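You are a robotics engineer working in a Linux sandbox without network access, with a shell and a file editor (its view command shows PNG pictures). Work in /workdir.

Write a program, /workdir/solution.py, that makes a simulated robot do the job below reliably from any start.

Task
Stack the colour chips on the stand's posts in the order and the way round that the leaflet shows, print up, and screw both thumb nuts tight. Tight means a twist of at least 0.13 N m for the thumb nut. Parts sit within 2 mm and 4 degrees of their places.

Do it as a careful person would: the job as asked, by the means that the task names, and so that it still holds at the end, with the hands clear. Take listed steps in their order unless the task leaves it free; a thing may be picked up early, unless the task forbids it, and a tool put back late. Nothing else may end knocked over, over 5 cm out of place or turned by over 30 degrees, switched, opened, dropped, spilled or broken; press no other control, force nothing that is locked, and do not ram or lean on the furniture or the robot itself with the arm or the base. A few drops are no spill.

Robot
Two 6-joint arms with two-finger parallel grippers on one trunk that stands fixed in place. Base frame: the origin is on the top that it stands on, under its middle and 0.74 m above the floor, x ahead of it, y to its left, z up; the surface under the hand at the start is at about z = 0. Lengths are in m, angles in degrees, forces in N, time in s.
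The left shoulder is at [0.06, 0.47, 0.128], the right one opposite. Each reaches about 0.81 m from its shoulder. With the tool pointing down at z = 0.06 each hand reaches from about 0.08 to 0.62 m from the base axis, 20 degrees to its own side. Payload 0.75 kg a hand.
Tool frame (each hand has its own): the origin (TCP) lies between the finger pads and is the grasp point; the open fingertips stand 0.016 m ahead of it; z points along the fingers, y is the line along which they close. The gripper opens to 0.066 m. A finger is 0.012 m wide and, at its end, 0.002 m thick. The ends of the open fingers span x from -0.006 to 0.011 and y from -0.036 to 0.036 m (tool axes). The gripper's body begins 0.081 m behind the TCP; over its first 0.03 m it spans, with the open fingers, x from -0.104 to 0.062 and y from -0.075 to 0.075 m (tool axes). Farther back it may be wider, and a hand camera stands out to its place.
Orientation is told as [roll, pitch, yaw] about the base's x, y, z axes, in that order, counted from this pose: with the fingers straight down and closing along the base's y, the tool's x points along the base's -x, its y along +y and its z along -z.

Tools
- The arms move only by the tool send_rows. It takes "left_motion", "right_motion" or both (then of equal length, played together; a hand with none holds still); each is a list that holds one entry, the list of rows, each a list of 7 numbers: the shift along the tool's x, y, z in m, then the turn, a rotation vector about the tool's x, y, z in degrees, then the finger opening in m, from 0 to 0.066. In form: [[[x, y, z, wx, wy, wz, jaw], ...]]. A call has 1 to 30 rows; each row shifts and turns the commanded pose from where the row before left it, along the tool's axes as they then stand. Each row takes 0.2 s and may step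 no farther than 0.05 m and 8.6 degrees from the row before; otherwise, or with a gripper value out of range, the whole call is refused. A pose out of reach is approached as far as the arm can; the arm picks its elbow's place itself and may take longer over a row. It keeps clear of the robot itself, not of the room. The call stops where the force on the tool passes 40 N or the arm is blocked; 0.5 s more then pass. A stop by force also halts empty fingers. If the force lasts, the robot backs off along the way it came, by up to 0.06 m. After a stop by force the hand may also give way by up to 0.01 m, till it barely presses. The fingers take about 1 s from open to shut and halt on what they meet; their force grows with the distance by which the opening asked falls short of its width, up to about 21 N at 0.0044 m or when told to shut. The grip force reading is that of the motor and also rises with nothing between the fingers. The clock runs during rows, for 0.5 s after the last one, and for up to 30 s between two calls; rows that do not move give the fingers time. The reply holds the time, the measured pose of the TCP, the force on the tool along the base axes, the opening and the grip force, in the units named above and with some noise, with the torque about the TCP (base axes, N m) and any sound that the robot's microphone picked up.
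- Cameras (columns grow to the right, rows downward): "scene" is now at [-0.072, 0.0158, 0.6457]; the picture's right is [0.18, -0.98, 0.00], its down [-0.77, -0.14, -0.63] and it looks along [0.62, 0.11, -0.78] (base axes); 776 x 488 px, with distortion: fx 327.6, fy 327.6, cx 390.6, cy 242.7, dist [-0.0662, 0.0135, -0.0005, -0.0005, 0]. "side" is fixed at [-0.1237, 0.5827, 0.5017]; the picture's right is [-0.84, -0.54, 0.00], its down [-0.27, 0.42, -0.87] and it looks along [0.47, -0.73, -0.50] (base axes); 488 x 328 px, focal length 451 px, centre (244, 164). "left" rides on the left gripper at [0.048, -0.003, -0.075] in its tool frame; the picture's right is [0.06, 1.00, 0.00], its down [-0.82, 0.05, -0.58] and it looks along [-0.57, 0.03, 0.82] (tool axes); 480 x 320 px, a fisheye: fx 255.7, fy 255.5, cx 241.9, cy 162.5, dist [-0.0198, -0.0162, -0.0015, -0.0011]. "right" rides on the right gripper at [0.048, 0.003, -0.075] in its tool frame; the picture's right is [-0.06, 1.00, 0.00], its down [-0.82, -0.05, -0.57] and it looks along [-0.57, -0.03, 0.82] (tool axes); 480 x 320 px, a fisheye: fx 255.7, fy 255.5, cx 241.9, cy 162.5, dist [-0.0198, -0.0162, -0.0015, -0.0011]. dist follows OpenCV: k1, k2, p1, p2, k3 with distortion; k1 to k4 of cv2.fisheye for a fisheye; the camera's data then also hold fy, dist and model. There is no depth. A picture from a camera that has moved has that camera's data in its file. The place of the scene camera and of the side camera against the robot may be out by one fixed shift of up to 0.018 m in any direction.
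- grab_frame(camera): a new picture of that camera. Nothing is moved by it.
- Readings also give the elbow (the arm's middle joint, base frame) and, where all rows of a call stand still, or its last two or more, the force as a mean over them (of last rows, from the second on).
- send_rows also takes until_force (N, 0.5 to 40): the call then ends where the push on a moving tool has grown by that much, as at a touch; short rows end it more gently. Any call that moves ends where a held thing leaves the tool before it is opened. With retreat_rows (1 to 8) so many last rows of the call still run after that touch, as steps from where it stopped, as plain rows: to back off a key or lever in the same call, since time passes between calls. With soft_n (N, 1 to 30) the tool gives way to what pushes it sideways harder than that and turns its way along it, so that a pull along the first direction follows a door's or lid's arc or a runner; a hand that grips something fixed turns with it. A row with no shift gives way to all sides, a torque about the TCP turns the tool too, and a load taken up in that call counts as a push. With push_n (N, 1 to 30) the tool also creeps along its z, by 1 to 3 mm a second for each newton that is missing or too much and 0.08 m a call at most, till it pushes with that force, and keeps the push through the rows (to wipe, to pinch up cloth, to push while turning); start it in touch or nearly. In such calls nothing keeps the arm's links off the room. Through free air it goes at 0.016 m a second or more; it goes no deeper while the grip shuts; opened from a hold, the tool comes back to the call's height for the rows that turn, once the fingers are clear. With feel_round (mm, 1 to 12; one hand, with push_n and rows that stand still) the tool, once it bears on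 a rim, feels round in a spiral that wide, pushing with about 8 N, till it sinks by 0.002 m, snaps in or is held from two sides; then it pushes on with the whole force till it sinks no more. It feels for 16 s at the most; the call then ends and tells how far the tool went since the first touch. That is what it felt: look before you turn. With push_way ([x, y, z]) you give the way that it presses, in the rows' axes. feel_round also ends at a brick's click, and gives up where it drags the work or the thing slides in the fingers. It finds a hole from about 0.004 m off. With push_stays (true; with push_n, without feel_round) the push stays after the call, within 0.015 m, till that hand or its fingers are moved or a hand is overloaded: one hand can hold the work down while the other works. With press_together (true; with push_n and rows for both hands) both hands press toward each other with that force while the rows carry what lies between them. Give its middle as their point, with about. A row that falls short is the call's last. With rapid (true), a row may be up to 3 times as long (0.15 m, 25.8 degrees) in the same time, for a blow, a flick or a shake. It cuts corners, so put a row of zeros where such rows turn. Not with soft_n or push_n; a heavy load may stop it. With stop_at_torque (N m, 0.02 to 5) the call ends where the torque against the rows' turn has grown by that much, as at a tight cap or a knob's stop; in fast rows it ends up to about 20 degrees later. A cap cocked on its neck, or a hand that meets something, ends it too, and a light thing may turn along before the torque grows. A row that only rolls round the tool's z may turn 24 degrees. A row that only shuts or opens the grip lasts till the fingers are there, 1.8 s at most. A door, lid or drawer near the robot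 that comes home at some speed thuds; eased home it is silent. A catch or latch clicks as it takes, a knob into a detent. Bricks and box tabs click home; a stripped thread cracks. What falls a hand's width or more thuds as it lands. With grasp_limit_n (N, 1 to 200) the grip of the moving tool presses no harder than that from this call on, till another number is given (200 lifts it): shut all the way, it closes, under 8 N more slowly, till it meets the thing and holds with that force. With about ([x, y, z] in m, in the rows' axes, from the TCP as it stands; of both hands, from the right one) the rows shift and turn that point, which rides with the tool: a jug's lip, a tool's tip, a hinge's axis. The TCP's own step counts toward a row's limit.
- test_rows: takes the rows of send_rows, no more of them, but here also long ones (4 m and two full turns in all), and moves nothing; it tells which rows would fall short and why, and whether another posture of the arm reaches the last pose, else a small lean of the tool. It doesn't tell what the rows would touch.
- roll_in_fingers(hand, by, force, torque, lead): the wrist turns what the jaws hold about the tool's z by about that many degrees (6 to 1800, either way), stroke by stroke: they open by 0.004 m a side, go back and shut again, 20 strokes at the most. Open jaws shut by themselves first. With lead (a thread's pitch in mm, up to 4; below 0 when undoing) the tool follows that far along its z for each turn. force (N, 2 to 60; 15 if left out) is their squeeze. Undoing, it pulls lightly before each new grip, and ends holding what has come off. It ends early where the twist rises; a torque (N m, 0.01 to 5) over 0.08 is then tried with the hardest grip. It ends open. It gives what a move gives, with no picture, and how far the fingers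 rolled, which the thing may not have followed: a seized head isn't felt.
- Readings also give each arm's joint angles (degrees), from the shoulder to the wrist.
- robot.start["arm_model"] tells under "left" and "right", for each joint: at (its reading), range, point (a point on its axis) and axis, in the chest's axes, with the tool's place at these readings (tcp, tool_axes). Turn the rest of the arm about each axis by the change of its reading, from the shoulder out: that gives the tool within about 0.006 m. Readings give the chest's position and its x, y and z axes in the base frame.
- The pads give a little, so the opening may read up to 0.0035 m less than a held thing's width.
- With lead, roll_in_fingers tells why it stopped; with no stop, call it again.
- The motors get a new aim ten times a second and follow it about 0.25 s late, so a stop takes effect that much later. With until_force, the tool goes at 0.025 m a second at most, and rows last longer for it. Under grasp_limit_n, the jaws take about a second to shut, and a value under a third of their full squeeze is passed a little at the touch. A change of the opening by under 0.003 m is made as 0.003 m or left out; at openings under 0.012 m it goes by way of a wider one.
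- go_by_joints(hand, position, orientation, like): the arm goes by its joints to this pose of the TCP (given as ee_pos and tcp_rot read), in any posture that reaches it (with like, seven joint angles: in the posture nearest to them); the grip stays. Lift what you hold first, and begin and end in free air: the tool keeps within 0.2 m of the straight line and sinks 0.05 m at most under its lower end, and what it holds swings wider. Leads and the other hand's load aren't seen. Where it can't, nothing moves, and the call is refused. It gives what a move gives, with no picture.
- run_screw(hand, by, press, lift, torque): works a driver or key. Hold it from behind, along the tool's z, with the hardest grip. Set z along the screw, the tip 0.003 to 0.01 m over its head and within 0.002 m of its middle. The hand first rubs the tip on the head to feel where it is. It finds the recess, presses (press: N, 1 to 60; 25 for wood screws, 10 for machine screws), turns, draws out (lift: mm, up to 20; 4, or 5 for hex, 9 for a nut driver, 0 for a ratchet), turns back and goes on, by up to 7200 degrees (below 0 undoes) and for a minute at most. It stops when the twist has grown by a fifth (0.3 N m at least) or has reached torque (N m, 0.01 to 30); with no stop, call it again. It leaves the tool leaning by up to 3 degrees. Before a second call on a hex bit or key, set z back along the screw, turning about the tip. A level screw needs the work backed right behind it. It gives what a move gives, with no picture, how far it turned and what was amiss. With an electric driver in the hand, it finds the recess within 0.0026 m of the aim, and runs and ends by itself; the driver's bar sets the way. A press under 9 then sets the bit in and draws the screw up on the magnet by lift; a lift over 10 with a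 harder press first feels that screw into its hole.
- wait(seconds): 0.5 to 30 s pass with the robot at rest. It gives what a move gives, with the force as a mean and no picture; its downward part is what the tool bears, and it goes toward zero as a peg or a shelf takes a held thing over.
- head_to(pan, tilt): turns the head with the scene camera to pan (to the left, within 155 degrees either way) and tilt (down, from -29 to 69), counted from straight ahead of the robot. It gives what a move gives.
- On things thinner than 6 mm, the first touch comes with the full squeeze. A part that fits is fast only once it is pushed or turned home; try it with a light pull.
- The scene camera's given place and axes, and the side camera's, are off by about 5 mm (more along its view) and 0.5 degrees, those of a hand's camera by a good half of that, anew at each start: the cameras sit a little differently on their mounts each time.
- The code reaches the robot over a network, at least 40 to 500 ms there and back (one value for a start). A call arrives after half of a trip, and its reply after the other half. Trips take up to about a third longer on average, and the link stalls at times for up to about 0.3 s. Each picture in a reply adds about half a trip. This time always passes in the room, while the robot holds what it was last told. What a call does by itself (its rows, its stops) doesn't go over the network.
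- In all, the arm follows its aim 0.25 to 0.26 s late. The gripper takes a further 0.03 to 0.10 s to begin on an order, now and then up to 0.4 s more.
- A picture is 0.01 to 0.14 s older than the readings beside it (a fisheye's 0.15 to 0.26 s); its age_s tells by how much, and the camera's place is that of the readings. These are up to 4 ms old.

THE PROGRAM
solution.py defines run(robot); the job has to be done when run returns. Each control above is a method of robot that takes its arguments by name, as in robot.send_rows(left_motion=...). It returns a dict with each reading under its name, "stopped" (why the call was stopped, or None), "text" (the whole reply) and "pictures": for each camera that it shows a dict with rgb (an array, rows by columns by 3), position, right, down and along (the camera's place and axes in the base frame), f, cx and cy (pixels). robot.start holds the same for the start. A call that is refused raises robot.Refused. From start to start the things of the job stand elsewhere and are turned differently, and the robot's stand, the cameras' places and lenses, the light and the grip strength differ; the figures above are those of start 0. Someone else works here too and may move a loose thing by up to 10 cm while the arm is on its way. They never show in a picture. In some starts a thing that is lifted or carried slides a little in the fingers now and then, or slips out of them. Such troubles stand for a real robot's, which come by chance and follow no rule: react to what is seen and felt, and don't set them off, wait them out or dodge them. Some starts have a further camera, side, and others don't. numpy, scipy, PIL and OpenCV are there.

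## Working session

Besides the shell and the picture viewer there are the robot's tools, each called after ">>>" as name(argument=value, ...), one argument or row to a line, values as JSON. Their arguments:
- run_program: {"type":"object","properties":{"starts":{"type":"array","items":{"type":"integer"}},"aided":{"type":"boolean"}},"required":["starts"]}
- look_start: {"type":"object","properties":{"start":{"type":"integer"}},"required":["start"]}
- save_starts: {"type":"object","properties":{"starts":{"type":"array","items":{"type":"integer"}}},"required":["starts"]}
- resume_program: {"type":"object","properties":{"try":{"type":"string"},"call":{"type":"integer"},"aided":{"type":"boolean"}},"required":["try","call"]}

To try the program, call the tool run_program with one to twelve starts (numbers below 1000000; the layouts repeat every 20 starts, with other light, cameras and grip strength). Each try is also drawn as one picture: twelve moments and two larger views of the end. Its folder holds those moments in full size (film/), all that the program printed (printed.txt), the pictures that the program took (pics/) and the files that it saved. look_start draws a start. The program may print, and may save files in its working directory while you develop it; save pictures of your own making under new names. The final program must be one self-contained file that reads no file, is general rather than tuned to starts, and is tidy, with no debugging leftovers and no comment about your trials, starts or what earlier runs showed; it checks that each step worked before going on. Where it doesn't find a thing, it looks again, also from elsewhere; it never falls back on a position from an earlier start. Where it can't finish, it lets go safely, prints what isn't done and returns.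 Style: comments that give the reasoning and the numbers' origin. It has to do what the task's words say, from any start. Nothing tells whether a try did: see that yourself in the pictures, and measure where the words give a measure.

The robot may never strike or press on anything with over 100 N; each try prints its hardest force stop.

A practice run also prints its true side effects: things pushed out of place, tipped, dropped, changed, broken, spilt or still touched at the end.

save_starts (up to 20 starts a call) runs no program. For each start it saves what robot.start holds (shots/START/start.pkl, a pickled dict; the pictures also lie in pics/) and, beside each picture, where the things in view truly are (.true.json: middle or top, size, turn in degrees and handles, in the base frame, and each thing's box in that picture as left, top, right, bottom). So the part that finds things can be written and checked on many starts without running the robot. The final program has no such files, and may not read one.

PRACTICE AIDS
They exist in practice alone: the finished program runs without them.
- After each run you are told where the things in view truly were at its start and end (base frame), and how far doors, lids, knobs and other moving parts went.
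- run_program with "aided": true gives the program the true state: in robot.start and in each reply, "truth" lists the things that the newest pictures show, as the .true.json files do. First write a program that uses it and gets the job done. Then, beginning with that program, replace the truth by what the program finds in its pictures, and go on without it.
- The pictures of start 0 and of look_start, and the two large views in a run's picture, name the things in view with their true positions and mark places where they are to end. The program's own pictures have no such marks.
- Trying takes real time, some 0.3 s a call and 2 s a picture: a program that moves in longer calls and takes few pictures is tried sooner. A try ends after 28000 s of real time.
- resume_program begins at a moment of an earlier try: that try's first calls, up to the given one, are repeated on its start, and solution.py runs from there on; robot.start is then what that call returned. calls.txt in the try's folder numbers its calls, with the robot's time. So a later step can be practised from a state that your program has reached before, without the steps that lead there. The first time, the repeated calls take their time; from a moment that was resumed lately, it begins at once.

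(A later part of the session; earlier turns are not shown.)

```bash
cd /workdir && sed -n 1,400p src/5_job.py
```

```text
# ---------------------------------------------------------------- grips

CHIP_JAW, NUT_JAW = 0.058, 0.040          # 7 to 8 mm of room a side
# Sections through a finger (z, x from, x to, thickness), and boxes round the camera, the
# gripper's body and the wrist (z, x from, x to, half width), in tool axes and mm.
FINGER_SECTIONS = [(16, -1, 7, 3), (8, -4, 10, 5), (-5, -8, 12, 9), (-25, -15, 16, 16), (-45, -21, 26, 32)]
BODY_SECTIONS = [(-62, 30, 70, 20), (-81, -104, 62, 75), (-140, -60, 60, 75), (-230, -40, 40, 40)]


def tops_under(thing, X, margin=0.0):
    """How high the thing reaches over the table at each of the points X, or 0 where it isn't."""
    T = flat(*thing.T[:3, 3]) if thing.shape is NUT else thing.T
    local, tops = carry(inv(T), X), np.zeros(len(X))
    for low, high in thing.shape.boxes:
        over = np.all((local > low - margin)[:, :2] & (local < high + margin)[:, :2], axis=1)
        tops = np.maximum(tops, over * (X[:, 2] + high[2] - local[:, 2]))
    return tops


def lift_needed(tool, width, jaw, things):
    """How much higher than tool the hand must stay to shut from jaw to width clear of the things."""
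    points = [(x, side * y, z) for z, x0, x1, thick in FINGER_SECTIONS for x in np.linspace(x0, x1, 3)
              for y in np.arange(width / 2 / MM + 2, jaw / 2 / MM + thick + 1, 3) for side in (1, -1)]
    points += [(x, y, z) for z, x0, x1, half in BODY_SECTIONS for x in np.linspace(x0, x1, 9)
               for y in np.linspace(-half, half, 9)]
    X = carry(tool, np.array(points) * MM)
    return max((tops_under(thing, X, 2 * MM) - X[:, 2]).max() for thing in things)


# How far from its middle a chip is taken (mm), which way round, and with what lean, which brings the
# wrist nearer. For threading, the camera must look into both holes from near by and from above.
THREADING_GRIPS = list(itertools.product((0, -15, 12), (0, 180), (0, 12)))
ALL_GRIPS = THREADING_GRIPS + list(itertools.product((0, -15, -30), (0, 180), (20, 0)))


def lifted(T, grip, lift):
    """The grip on a thing at T, made so much higher."""
    return inv(T) @ raised(T @ grip, max(lift, 0))


def chip_grips(T, things, kinds):
    """Tool poses, in the chip's axes, that take it by its long edges, the best first. The tips go 4 mm
    under it, which puts it in the middle of the 10 mm pads. Off its rails, where there is no such room,
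    they are to bear on the ground and slide along it, which the soft wrist allows for 3 mm of slope."""
    for x, yaw, lean in kinds:
        grip = (pose((x * MM, 0, -7 * MM), (0, -lean * DEG, 0)) @ flat(0, 0, 0, yaw * DEG)
                @ FINGERS_DOWN @ pose((-PAD_X, 0, -TIP_Z)))
        lift = lift_needed(T @ grip, CHIP_WIDTH, CHIP_JAW, things)
        if lift < 2 * MM:
            yield lifted(T, grip, lift)
        elif kinds is ALL_GRIPS and lift < 9 * MM and lift_needed(T @ grip, CHIP_WIDTH, CHIP_WIDTH, things) < 6 * MM:
            yield lifted(T, grip, lift - 4 * MM)


def nut_grip(lean=0.0, x=PAD_X):
    """The tool's pose in the nut's axes, with the tips just past the head and the head's middle
    x from the wrist's axis. Over 3 mm off the pads' middle, the round head is squeezed out."""
    return pose((0, 0, 2 * MM), (0, -lean, 0)) @ FINGERS_DOWN @ pose((-x, 0, 6.5 * MM - TIP_Z))


# ---------------------------------------------------------------- the job

HEAD_POSES = [(-10, 54), (-30, 62), (15, 60), (-10, 40), (-10, 69)]       # pan, tilt
WORK_AREA = (-0.11, 0), (0.29, 0.45)      # middle and half size: the board and the table, short of the leaflet
BETWEEN_RAILS = [(-0.072, -0.15), (-0.072, -0.22), (0.056, -0.22), (-0.072, 0.15)]
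CHIP_ENTRY = flat(SEAT_X, 0, POST_TOP + CHIP_THICK)       # a chip on the posts' tips, in the stand's axes
PARKED = {"left": flat(0.25, 0.38, 0.25) @ FINGERS_DOWN, "right": flat(0.25, -0.42, 0.25) @ FINGERS_DOWN}


class Job:
    """All poses are in the board's frame: its middle, at the table's height."""

    def __init__(self, robot):
        self.robot = robot
        self.arms = [Arm(robot, "right"), Arm(robot, "left")]
        self.board = Thing("board", BOARD, np.eye(4))
        self.stand = Thing("stand", stand_shape(), None)
        self.pole = Thing("head's pole", POLE, None)
        self.leaflet = Thing("leaflet", LEAFLET, None)
        self.chips = {name: Thing(name, CHIP, None) for name in CHIP_COLOURS}     # T is None while lost
        self.stand_match = 0.0         # how well its foot showed when it was last checked
        self.order = None
        self.stacked = []
        self.nuts = []                 # those that lie about
        self.seated = {}               # post's number: the nut on it
        self.turned = {}               # post's number: how far its nut has been turned
        self.tight = set()

    def others(self, *but):
        """The things whose places are known and that no hand holds."""
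        things = [self.board, self.stand, self.pole, self.leaflet, *self.chips.values(), *self.nuts,
                  *self.seated.values()]
        but = [*but, *self.stacked, *(arm.held for arm in self.arms)]
        return [thing for thing in things if thing.T is not None and thing not in but]

    # -- finding things

    def scene_views(self):
        for pan, tilt in HEAD_POSES:
            for arm in self.arms:
                self.park(arm)
            self.robot.head_to(pan=pan, tilt=tilt)
            view = View(self.robot.grab_frame(camera="scene")["pictures"]["scene"])
            board = find_board(view)
            if board is not None:
                # The camera's own error is up to 15 mm; beyond that, the board has been moved.
                if self.pole.T is None or np.abs(gap(board, inv(self.pole.T))[:2]).max() > 15 * MM:
                    self.pole.T = inv(board)
                    for arm in self.arms:
                        arm.rebase(inv(board))
                yield view

    def survey(self):
        """Find whatever is missing with the scene camera, turning the head until all is found."""
        def missing():
            return [thing.name for thing in (self.leaflet, self.stand, *self.chips.values()) if thing.T is None]

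        untouched = self.order is None           # then the chips still lie on their rails
        for view in self.scene_views() if missing() else ():
            if self.order is None:
                self.order, self.leaflet.T = read_leaflet(view)
            found = self.stand.T is None and find_stand(view, len(self.stacked))
            if found:
                self.stand.T, self.stand.doubt, self.stand_match = found.T, NUDGED, 0.0
            for chip in self.chips.values() if self.stand.T is not None else ():
                found = chip.T is None and find_chip(view, chip.name, *WORK_AREA, [RAIL_TOP + CHIP_THICK])
                if found:
                    chip.T, chip.doubt = found.T, NUDGED
                    if not untouched:
                        self.study_chip(chip)
            if not missing():
                break
        if missing():
            raise Trouble("can't find: " + ", ".join(missing()))

    def calibrate(self, arm):
        """Learn an arm's errors from high over its half of the board, where they do no harm."""
        matches = 0
        for x, y, z, yaw in ((-0.07, 0.18, 0.18, 0), (-0.05, 0.22, 0.14, -50), (-0.05, 0.15, 0.14, 40)):
            tool = flat(x, y * arm.side, z, yaw * arm.side * DEG) @ FINGERS_DOWN
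            arm.go(tool, jaw=WIDE_OPEN if arm.held is None else None)
            if arm.mount_match < 0.78 and arm.held is None:          # wrong fits reach 0.7
                arm.find_mount()
            view = arm.picture()
            if arm.locate(view, self.others()):
                matches += 1
                arm.white = white_of(view) if arm.white is None else arm.white
        arm.calibrated = matches >= 2 and arm.mount_match > 0.5
        if not arm.calibrated:
            self.lose(self.board)

    def look(self, arm):
        """One picture tells how the held thing sits, where the hand is and where the things are."""
        view = arm.picture()
        if arm.held is not None:
            (fit_held_chip if arm.held.shape is CHIP else follow_nut)(view, arm.held)
        arm.locate(view, self.others())
        return view

    def see(self, arm, thing):
        """Look, and make sure that the thing is still where it was: anyone may have moved it."""
        if thing.doubt is not None:
            thing.doubt = NUDGED if thing is self.stand else thing.doubt + NUDGED
        view = self.look(arm)
        if thing.shape is NUT:
            there = follow_nut(view, thing)
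        elif thing.shape is CHIP:
            there = is_there(view, thing)
            thing.blank = not shows_print(view, thing)
        else:
            there = thing.match > 0.4 or thing.seen < 30        # a held chip can hide the whole stand
        if not there:
            self.lose(thing)

    def lose(self, thing):
        (self.stand if thing is self.board else thing).T = None      # a search for the stand finds the board too
        raise Trouble("the %s is no longer where it was" % thing.name)

    def check_stand(self, arm, tool):
        """On the way to tool, stop beside the stand, with the hand turned so that neither the fingers
        nor what they hold hide the far side and the far end of its foot."""
        tool = flat(0, 0, 0, -arm.side * np.sign(tool[0, 0]) * 30 * DEG) @ tool
        tool[:2, 3] = self.stand.T[:2, 3] + (0, arm.side * 0.07)
        self.travel(arm, tool)
        self.see(arm, self.stand)
        if self.stand.match < 0.8 * self.stand_match:           # shifted lengthwise, it still shows its sides
            self.lose(self.stand)
        self.stand_match = self.stand.match
        for number, nut in self.seated.items():
            nut.T = self.stand.T @ flat(*POSTS[number, :2], self.nut_height(number))

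    # -- moving about

    def park(self, arm):
        goal = arm.base @ PARKED[arm.hand]
        if np.linalg.norm(gap(arm.tool, goal)[:3]) > 0.04:
            arm.rise()
            arm.go(goal, step=0.04)

    def get_ready(self, arm):
        """Have the arm raised and calibrated, with the other one out of its way."""
        for other in self.arms:
            if other is not arm:
                self.park(other)
        arm.rise()
        if not arm.calibrated:
            self.calibrate(arm)

    def travel(self, arm, goal, jaw=None):
        """To the place over goal."""
        self.get_ready(arm)
        arm.go(at_height(goal, max(goal[2, 3], TRAVEL_Z)), jaw=jaw)

    def home_in(self, arm, target, place, height, within):
        """Poise over a place (in the target's axes) for the held thing, or else for the tool, until
        the pictures show that the way down ends near enough. Returns the tool's goal."""
        def goal():
            return target.T @ place @ (np.eye(4) if arm.held is None else inv(arm.held.T))

        for attempt in range(8):
            arm.poise(goal(), height)
            self.see(arm, target)
            held = arm.held
            points = TIPS if held is None else carry(held.T, HOLES if held.shape is CHIP else NUT_FOOT)
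            if arm.miss(goal(), points) < within * (1 + 0.15 * attempt):
                return goal()
        raise Trouble("the %s hand doesn't settle over the %s" % (arm.hand, target.name))

    def take(self, arm, thing, grip):
        chip = thing.shape is CHIP
        self.travel(arm, thing.T @ grip, CHIP_JAW if chip else NUT_JAW)
        if tilt_of(arm.tool @ FINGERS_DOWN) < 25 * DEG:
            self.see(arm, thing)
        else:                                    # what lies straight below may be out of the picture
            self.look(arm)
        within = 2.5 * MM if chip else 1.2 * MM
        for _ in range(3):                       # another joint may slip on the way down
            goal = self.home_in(arm, thing, grip, 0.022, within)
            if thing.blank:
                raise Trouble("the %s chip lies print down" % thing.name)
            free = arm.lower(goal[2, 3])
            if arm.miss(goal, TIPS) < 2 * within:
                break
        if not free:                             # keep the tips on the ground as they shut
            arm.play([arm.aim] * 2, 0)
        arm.grip(0)
        # The pads give, so the opening reads up to 3.5 mm less than the width.
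        if not -4.5 * MM < arm.opening - (CHIP_WIDTH if chip else NUT_WIDTH) < 1.5 * MM:
            arm.grip(CHIP_JAW if chip else NUT_JAW)
            self.lose(thing)
        # The fingers centre and square what they shut on.
        thing.T = nudged(inv(grip), gap(inv(grip), inv(arm.tool) @ thing.T) * (1, 0, 1, 0, 1, 0))
        arm.held = thing
        if not chip:
            self.look(arm)
        arm.rise()

    def let_go(self, arm):
        thing, arm.held = arm.held, None
        thing.T = arm.tool @ thing.T
        arm.grip(CHIP_JAW if thing.shape is CHIP else NUT_JAW)
        arm.rise()

    def set_down(self, arm, place):
        thing = arm.held
        self.travel(arm, place @ inv(thing.T))
        self.look(arm)
        goal = self.home_in(arm, self.board, place, 0.015, 3 * MM)
        arm.lower(goal[2, 3])
        self.let_go(arm)
        thing.T = flat(*thing.T[:2, 3], place[2, 3], yaw_of(thing.T))
        thing.doubt = spread(2, 2, 0, 0, 0, 2) if thing.shape is CHIP else None

    # -- chips

    def plan_carry(self, chip, start, goal, kinds=ALL_GRIPS, ignored=()):
        """An arm and a grip that take the chip from start to goal, or None."""
        for grip in chip_grips(start, self.others(chip, *ignored), kinds):
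            for arm in self.arms:
                if arm.reaches(goal @ grip) and arm.reaches(start @ grip):
                    return arm, grip
        return None

    def look_over(self, T):
        """Bring the camera of whichever arm gets there over a place. Returns that arm."""
        for back, lean in ((0, 0), (0.03, 20 * DEG), (0.08, 30 * DEG)):
            tool = pose((T[0, 3] - back, T[1, 3], TRAVEL_Z), (0, -lean, 0)) @ FINGERS_DOWN
            for arm in self.arms:
                if self.has_room(arm, tool):
                    self.travel(arm, tool, WIDE_OPEN)
                    return arm
        raise Trouble("no hand gets near enough to look")

    def study_chip(self, chip):
        """A close look, which tells the height and tilt of a chip that is off its rails."""
        T = chip.T
        if np.linalg.norm(gap(T, self.stand.T)[:2]) < 0.06 and self.is_stacked(self.look_over(self.stand.T), chip):
            return
        chip.T = None
        view = self.look(self.look_over(T))
        found = find_chip(view, chip.name, T[:2, 3], (0.14, 0.14), (0.005, 0.02, 0.035, 0.055, 0.075))
        if found and is_there(view, found):
            chip.T, chip.doubt = found.T, spread(1, 1, 1, 1, 1, 1)

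    def is_stacked(self, arm, chip):
        """Look whether the chip lies on top of the stack, and if so count it in."""
        seat = flat(SEAT_X, 0, PEDESTAL_TOP + (len(self.stacked) + 1) * CHIP_THICK)
        chip.T, chip.doubt, self.stand.doubt = self.stand.T @ seat, spread(2, 2, 1, 1, 1, 2), NUDGED
        view = self.look(arm)
        # A hole that had missed its post would be a post's width off, or as high as its tip.
        off = np.abs(carry(chip.T, HOLES) - carry(self.stand.T @ seat, HOLES))
        fits = is_there(view, chip) and np.all(off < (3.5 * MM, 3.5 * MM, 5 * MM))
        chip.T, chip.doubt = self.stand.T @ seat, NUDGED
        # The black chip has no edges against the stand's foot, but it hides the light pedestal.
        if fits or (chip.name == "black" and colour_share(view, chip) > 0.5):
            self.stand.shape = stand_shape(len(self.stacked) + 1)
            self.stacked.append(chip)
        else:
            chip.T = None
        return chip in self.stacked

    def fetch_chip(self, chip, goal):
        """Get the chip into a hand that can take it to goal. Returns that arm."""
        plan = self.plan_carry(chip, chip.T, goal)
        if not plan:
            chip.T = None                        # so that it gets a fresh and close look
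            raise Trouble("no hand can take the %s chip" % chip.name)
        arm, grip = plan
        self.take(arm, chip, grip)
        return arm

    def lying_at(self, place, *but):
        """The things that leave no room at a place for a chip and the fingers round it."""
        room = carry(flat(*place[:3, 3]), np.mgrid[-52:53:8, -36:37:8, :1].reshape(3, -1).T * MM)
        return [thing for thing in self.others(self.board, *but) if tops_under(thing, room).max() > 0]

    def pass_on(self, chip, goal):
        """Lay the chip on the rails where it can be taken for threading, making room there if need be."""
        def stop_for(thing, taken=None):
            for place in sorted(RACK_PLACES, key=lambda place: (len(self.lying_at(place, thing)), abs(place[1, 3]))):
                if (place is not taken and self.plan_carry(thing, place, goal, THREADING_GRIPS, self.lying_at(place))
                        and self.plan_carry(thing, thing.T, place)):
                    return place
            return None

        place = stop_for(chip)
        if place is not None:
            for other in self.lying_at(place, chip):
                spare = stop_for(other, place) if other.shape is CHIP else None
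                if spare is None or self.lying_at(spare, other):
                    raise Trouble("no room to pass the %s chip on" % chip.name)
                self.set_down(self.fetch_chip(other, spare), spare)
            self.set_down(self.fetch_chip(chip, place), place)

    def thread(self, arm, chip):
        """Lower the held chip 5 mm past the posts' tips. Tells whether both went through its holes."""
        self.check_stand(arm, self.stand.T @ CHIP_ENTRY @ inv(chip.T))
        if chip.match < 0.5:
            raise Trouble("can't make out how the %s chip sits in the fingers" % chip.name)
        self.travel(arm, self.stand.T @ CHIP_ENTRY @ inv(chip.T))
        goal = self.home_in(arm, self.stand, CHIP_ENTRY, 0.01, 1.0 * MM)
        arm.lower(goal[2, 3] - 5 * MM)
        self.see(arm, self.stand)
        holes = carry(inv(self.stand.T) @ arm.tool @ chip.T, HOLES - (0, 0, CHIP_THICK)) - POSTS
        return holes[:, 2].max() < -2 * MM and np.abs(holes[:, :2]).max() < 2 * MM

    def stack(self, chip):
        if chip in self.stacked:
            return
        for arm in self.arms:                    # until then, an arm's reach is uncertain by 15 mm
            if not arm.calibrated:
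                self.get_ready(arm)
        goal = self.stand.T @ CHIP_ENTRY
        if not self.plan_carry(chip, chip.T, goal, THREADING_GRIPS):
            self.pass_on(chip, goal)
        arm = self.fetch_chip(chip, goal)
        if not (self.thread(arm, chip) or self.thread(arm, chip)):
            raise Trouble("the %s chip didn't go over the posts" % chip.name)
        # Down the posts, till the fingertips are 3 mm over the stack.
        top = PEDESTAL_TOP + len(self.stacked) * CHIP_THICK
        way = carry(arm.tool, TIPS)[0, 2] - top - 3 * MM
        if way > 3 * MM:
            arm.go(raised(arm.tool, -way), step=4 * MM)
        self.let_go(arm)
        if not self.is_stacked(arm, chip):
            raise Trouble("the %s chip doesn't lie on the stack" % chip.name)

    # -- nuts

    def has_room(self, arm, tool, nut=None):
        return lift_needed(tool, NUT_WIDTH, NUT_JAW, self.others(nut)) < 0 and arm.reaches(tool)

    def ground_at(self, T):
        """The height of whatever lies under a place."""
        return max(tops_under(thing, T[None, :3, 3])[0].round(4) for thing in (self.board, self.stand))

    def find_nut(self, arm):
        """A loose nut: a brass patch in the scene camera that a close look bears out."""
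```

```bash
cd /workdir && sed -n 400,656p src/5_job.py
```

```text
        """A loose nut: a brass patch in the scene camera that a close look bears out."""
        for view in self.scene_views():
            for nut in self.seated.values():
                view.hide(carry(nut.T, NUT_HULL[::4]), 6)
            self.nuts = [Thing("nut", NUT, T) for T in find_nuts(view, *WORK_AREA)
                         if view.shows(view.project(T[:3, 3]))]
            # The stack's yellow and orange edges can pass for brass, so the stand comes last.
            for nut in sorted(self.nuts, key=lambda nut: -np.linalg.norm(gap(self.stand.T, nut.T)[:2])):
                if self.study_nut(arm, nut):
                    return nut
                nut.T = None
        raise Trouble("can't find a thumb nut")

    def study_nut(self, arm, nut):
        """The nut's pose, from its silhouettes as seen from three sides. Tells whether they fit a nut."""
        x, y = nut.T[:2, 3]
        silhouettes = []
        for yaw, aside in ((50, -0.11), (-50, 0.11), (0, 0), (100, -0.11), (-100, 0.11), (0, -0.11), (0, 0.11)):
            tool = flat(x, y, TRAVEL_Z, yaw * DEG) @ flat(-0.005, aside, 0) @ FINGERS_DOWN
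            if len(silhouettes) < 3 and self.has_room(arm, tool, nut):
                self.travel(arm, tool, WIDE_OPEN)
                silhouette = nut_silhouette(self.look(arm), nut.T[:3, 3])
                silhouettes += [silhouette] if silhouette else []
        if len(silhouettes) < 2:
            return False
        misfit, nut.T = nut_pose(silhouettes, self.ground_at)
        return misfit < 6

    def fetch_nut(self, arm):
        nut = self.find_nut(arm)
        for _ in range(3):
            if tilt_of(nut.T) > 0.1:
                nut.T, grip, place = self.plan_stand_up(arm, nut)
                self.take(arm, nut, grip)
                self.set_down(arm, place)
                if not self.study_nut(arm, nut):
                    raise Trouble("the nut has rolled away")
        for yaw in sorted(range(-150, 181, 30), key=abs) if tilt_of(nut.T) < 0.1 else ():
            nut.T = flat(*nut.T[:3, 3], yaw * DEG)
            if self.has_room(arm, nut.T @ nut_grip(), nut):
                return self.take(arm, nut, nut_grip())
        raise Trouble("can't get the fingers round the nut")

    def spare_place(self, arm, nut, grips, tilt=0.0):
        """A pose between the emptied rails where there is room for each of the grips on the nut, or None."""
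        for x, y in BETWEEN_RAILS:
            for yaw in sorted(range(-150, 181, 30), key=abs):
                place = resting(flat(x, y, 0, yaw * DEG) @ pose(turn=(0, -tilt, 0)), BOARD_TOP + MM)
                if not self.lying_at(place, nut) and all(self.has_room(arm, place @ grip, nut) for grip in grips):
                    return place
        return None

    def plan_stand_up(self, arm, nut):
        """A tipped nut is taken with the hand leaning its way and set down with the hand leaning the other.
        The gripper's body clears the table up to about 40 degrees either way, so a nut on its head has to
        go by way of its side. Let go within 20 degrees of upright or of its side, it settles there.
        Returns the nut's pose, the grip and the place."""
        tilt, axis = tilt_of(nut.T), nut.T[:3, 2]
        yaws = np.arange(12) * TURN / 12 if tilt > 170 * DEG else [np.arctan2(-axis[1], -axis[0])]
        ends = max(tilt - 80 * DEG, 0) + np.radians([0, 5, 10])
        for end in (*ends, tilt):                # the last only gets it into the open
            leans = [lean for lean in np.arange(0, 46, 5) * DEG if -DEG < tilt - end - lean < 46 * DEG]
            leans.sort(key=lambda lean: abs(tilt - end - 2 * lean))
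            signs = (1, -1) if tilt < TURN / 8 else (-1, 1)      # with -1, the camera is on the hand's upper side
            for sign, lean, yaw in itertools.product(signs, leans, yaws):
                T = flat(*nut.T[:3, 3], yaw + np.pi * (sign < 0)) @ pose(turn=(0, -sign * tilt, 0))
                grip = nut_grip(sign * (lean - tilt))
                lift = lift_needed(T @ grip, NUT_WIDTH, NUT_JAW, self.others(nut)) + MM
                grip = lifted(T, grip, lift)
                if lift < 5.5 * MM and arm.reaches(T @ grip):
                    next_grips = [nut_grip(sign * (35 * DEG - end))] * bool(TURN / 8 < end < TURN / 3)
                    place = self.spare_place(arm, nut, [grip] + next_grips, sign * end)
                    if place is not None:
                        return T, grip, place
        raise Trouble("can't get the fingers round the tipped nut")

    def seat_nut(self, arm, number):
        """Set the held nut on a post. Its bore lets it sink 3 mm before the thread begins."""
        nut, gripped = arm.held, arm.held.T
        entry = flat(*POSTS[number]) @ pose(-NUT_FOOT[0])
        self.check_stand(arm, self.stand.T @ entry @ inv(nut.T))
        self.travel(arm, self.stand.T @ entry @ inv(nut.T))
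        goal = self.home_in(arm, self.stand, entry, 0.012, 0.8 * MM)
        # One camera can't tell a slide down the pads from a slide across them.
        if np.linalg.norm(gap(gripped, nut.T)[:3]) > 1 * MM:
            raise Trouble("the nut has slid in the fingers")
        arm.lower(goal[2, 3] - 5 * MM, press=0.45 * DEG)
        self.see(arm, self.stand)
        if carry(arm.tool @ nut.T, NUT_FOOT[0])[2] > POST_TOP - 1.5 * MM:
            raise Trouble("the nut didn't go over the post")
        self.nuts.remove(nut)
        self.seated[number], self.turned[number] = nut, 0
        nut.T, arm.held = arm.tool @ nut.T, None

    def nut_height(self, number):
        """The middle of a nut on its post: 78 mm where the thread begins, 1 mm less for each turn."""
        return (78.1 - np.clip(self.turned[number] / TURN, 0, 6)) * MM

    def regrip_nut(self, arm, number, back, x, within):
        """Open, turn the wrist back, and make sure that the nut stands x from the wrist's axis:
        farther off, it would act as a crank and drag the loose stand about."""
        nut = self.seated[number]
        arm.grip(NUT_JAW)
        arm.roll(max(-back, -ROLL_END - arm.q[5]), NUT_JAW)
        nut.T = flat(*nut.T[:2, 3], self.nut_height(number), yaw_of(arm.tool @ FINGERS_DOWN))
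        self.stand.doubt = NUDGED
        self.see(arm, nut)
        self.stand.T = flat(*gap(self.stand.T @ flat(*POSTS[number]), nut.T)[:2], 0) @ self.stand.T
        grip = raised(nut_grip(0, x), max(0.075 - nut.T[2, 3], 0))       # the tips stay 5 mm over the stack
        for _ in range(3):
            off = gap(arm.tool, nut.T @ grip)
            if np.linalg.norm(off[:2]) > within or not -6 * MM < off[2] < 3 * MM:
                self.home_in(arm, nut, grip, 0.012, 1.0 * MM)
            arm.lower((nut.T @ grip)[2, 3], within=2 * MM)
            if gap(arm.tool, nut.T @ grip)[2] < 3.5 * MM:      # any deeper, the pads' heels tilt and bind the nut
                break

    def turn_nut(self, arm, number, angle, **options):
        """One turn of the wrist with the nut in the fingers. Returns the wrist's torque."""
        start = arm.q[5]
        try:
            torque = arm.roll(angle, 0, **options)
        finally:
            self.turned[number] += arm.q[5] - start
        if arm.opening < 0.018:
            raise Trouble("the fingers have lost the nut")
        return torque

    def run_down(self, arm, number):
        """Spin the nut down its free thread in quick strokes. After one of 270 degrees, the
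        fingers shut across the way in which the nut was off the axis, and so centre it."""
        while True:
            angle = min(FREE_THREAD - self.turned[number], ROLL_END - arm.q[5])
            self.turn_nut(arm, number, angle, stop_at_torque=0.12)
            if self.turned[number] > FREE_THREAD - 30 * DEG:
                return
            self.regrip_nut(arm, number, 270 * DEG, 0, 2.5 * MM)

    def tighten(self, arm, number, angle):
        """Turn on by up to angle in small steps, with the nut in the pads' middle. Tells whether it is tight.

        The wrist's own friction takes 0.06 N m. Over the nut's last 25 degrees the torque climbs to
        0.2 N m, in jerks of 0.04, and on the seat it shoots up. So 0.29 N m is only met on the seat, and
        leaves the nut well over the 0.13 N m asked for. If the stand or the pads give way before that,
        the nut has been past those 25 degrees all the same."""
        self.regrip_nut(arm, number, arm.q[5], PAD_X, 1.0 * MM)
        arm.grip(0)
        torque = strained = 0
        while arm.q[5] < angle:
            step = (8 if torque < 0.1 else 3 if torque < 0.16 else 1.5) * DEG
            torque = self.turn_nut(arm, number, step)
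            strained += step * (torque > 0.2)
            if torque > 0.29 or strained > 20 * DEG:
                return True
        return False

    def fasten(self, number):
        goal = self.stand.T @ flat(*POSTS[number]) @ nut_grip()
        arm = next((arm for arm in self.arms if arm.reaches(goal)), self.arms[0])
        if number in self.seated:                # after trouble, look whether it is still on the post
            self.check_stand(arm, goal)
            self.travel(arm, self.seated[number].T @ nut_grip(), NUT_JAW)
            if not follow_nut(self.look(arm), self.seated[number]):
                del self.seated[number]
        if number in self.seated:                # and feel whether it is down already
            tight = self.tighten(arm, number, 70 * DEG)
        else:
            self.fetch_nut(arm)
            self.seat_nut(arm, number)
            tight = False
        if not tight and self.turned[number] < FREE_THREAD:
            self.run_down(arm, number)
        while not tight and self.turned[number] < FREE_THREAD + 3 * TURN:
            tight = self.tighten(arm, number, ROLL_END)
        arm.grip(NUT_JAW)
        arm.rise()
        if not tight or self.turned[number] < FREE_THREAD - TURN:
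            raise Trouble("the nut binds before it is down" if tight else "the nut doesn't come tight")
        self.tight.add(number)

    # -- the whole

    def put_away(self, arm):
        """Set down whatever the hand holds, on a free place, to be found and gripped afresh."""
        thing = arm.held
        if thing is None:
            return
        if thing.shape is NUT:
            places = (self.spare_place(arm, thing, [inv(thing.T)], tilt * DEG) for tilt in (0, 90, -90, 180))
        else:
            places = (place for place in sorted(RACK_PLACES, key=lambda place: abs(place[1, 3]))
                      if not self.lying_at(place) and arm.reaches(place @ inv(thing.T)))
        place = next((place for place in places if place is not None), None)
        if place is None:
            raise Trouble("no room to set the %s down" % thing.name)
        self.set_down(arm, place)
        thing.T = None

    def persist(self, step, *arguments):
        """Try a step till it has worked. Each try begins with empty hands and with all things found."""
        for tries_left in reversed(range(8)):
            try:
                self.take_stock()
                for arm in self.arms:
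                    self.survey()
                    self.put_away(arm)
                self.survey()
                return step(*arguments)
            except Trouble as trouble:
                if not tries_left:
                    raise
                print("Trying again:", trouble)
                if tries_left % 3 == 2:          # after three failures, distrust what the arms have learnt
                    self.pole.T = self.stand.T = None

    def take_stock(self):
        """Bring both hands into free air, and find out whether they still hold what they held."""
        for arm in self.arms:
            if arm.jaw == 0:
                arm.grip(0)                      # emptied fingers take a second to shut
                if arm.held is not None and arm.opening < 0.018:
                    arm.held.T, arm.held = None, None
                if arm.held is None:
                    arm.grip(min(max(arm.opening + 0.016, NUT_JAW), WIDE_OPEN))
            arm.rise()
            arm.restart()

    def do(self):
        self.persist(self.survey)
        for name in self.order:
            self.persist(self.stack, self.chips[name])
        for number in range(len(POSTS)):
            self.persist(self.fasten, number)

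    def leave(self):
        """End with empty hands that are clear of the work, as far as each move allows."""
        for step, *arguments in [(self.take_stock,), *itertools.product((self.put_away, self.park), self.arms)]:
            try:
                step(*arguments)
            except Trouble as trouble:
                print("While leaving:", trouble)

    def undone(self):
        chips = [name for name, chip in self.chips.items() if chip not in self.stacked]
        nuts = [number + 1 for number in range(len(POSTS)) if number not in self.tight]
        return ["the %s chip is not stacked" % name for name in chips] + ["nut %d is not tight" % n for n in nuts]


def run(robot):
    job = Job(robot)
    try:
        job.do()
    except Exception as trouble:                 # whatever the cause, the hands must end empty and clear
        print("Giving up:", repr(trouble))
    job.leave()
    undone = job.undone()
    print("Not done: " + "; ".join(undone) if undone else "All chips are stacked and both nuts are tight.")
```

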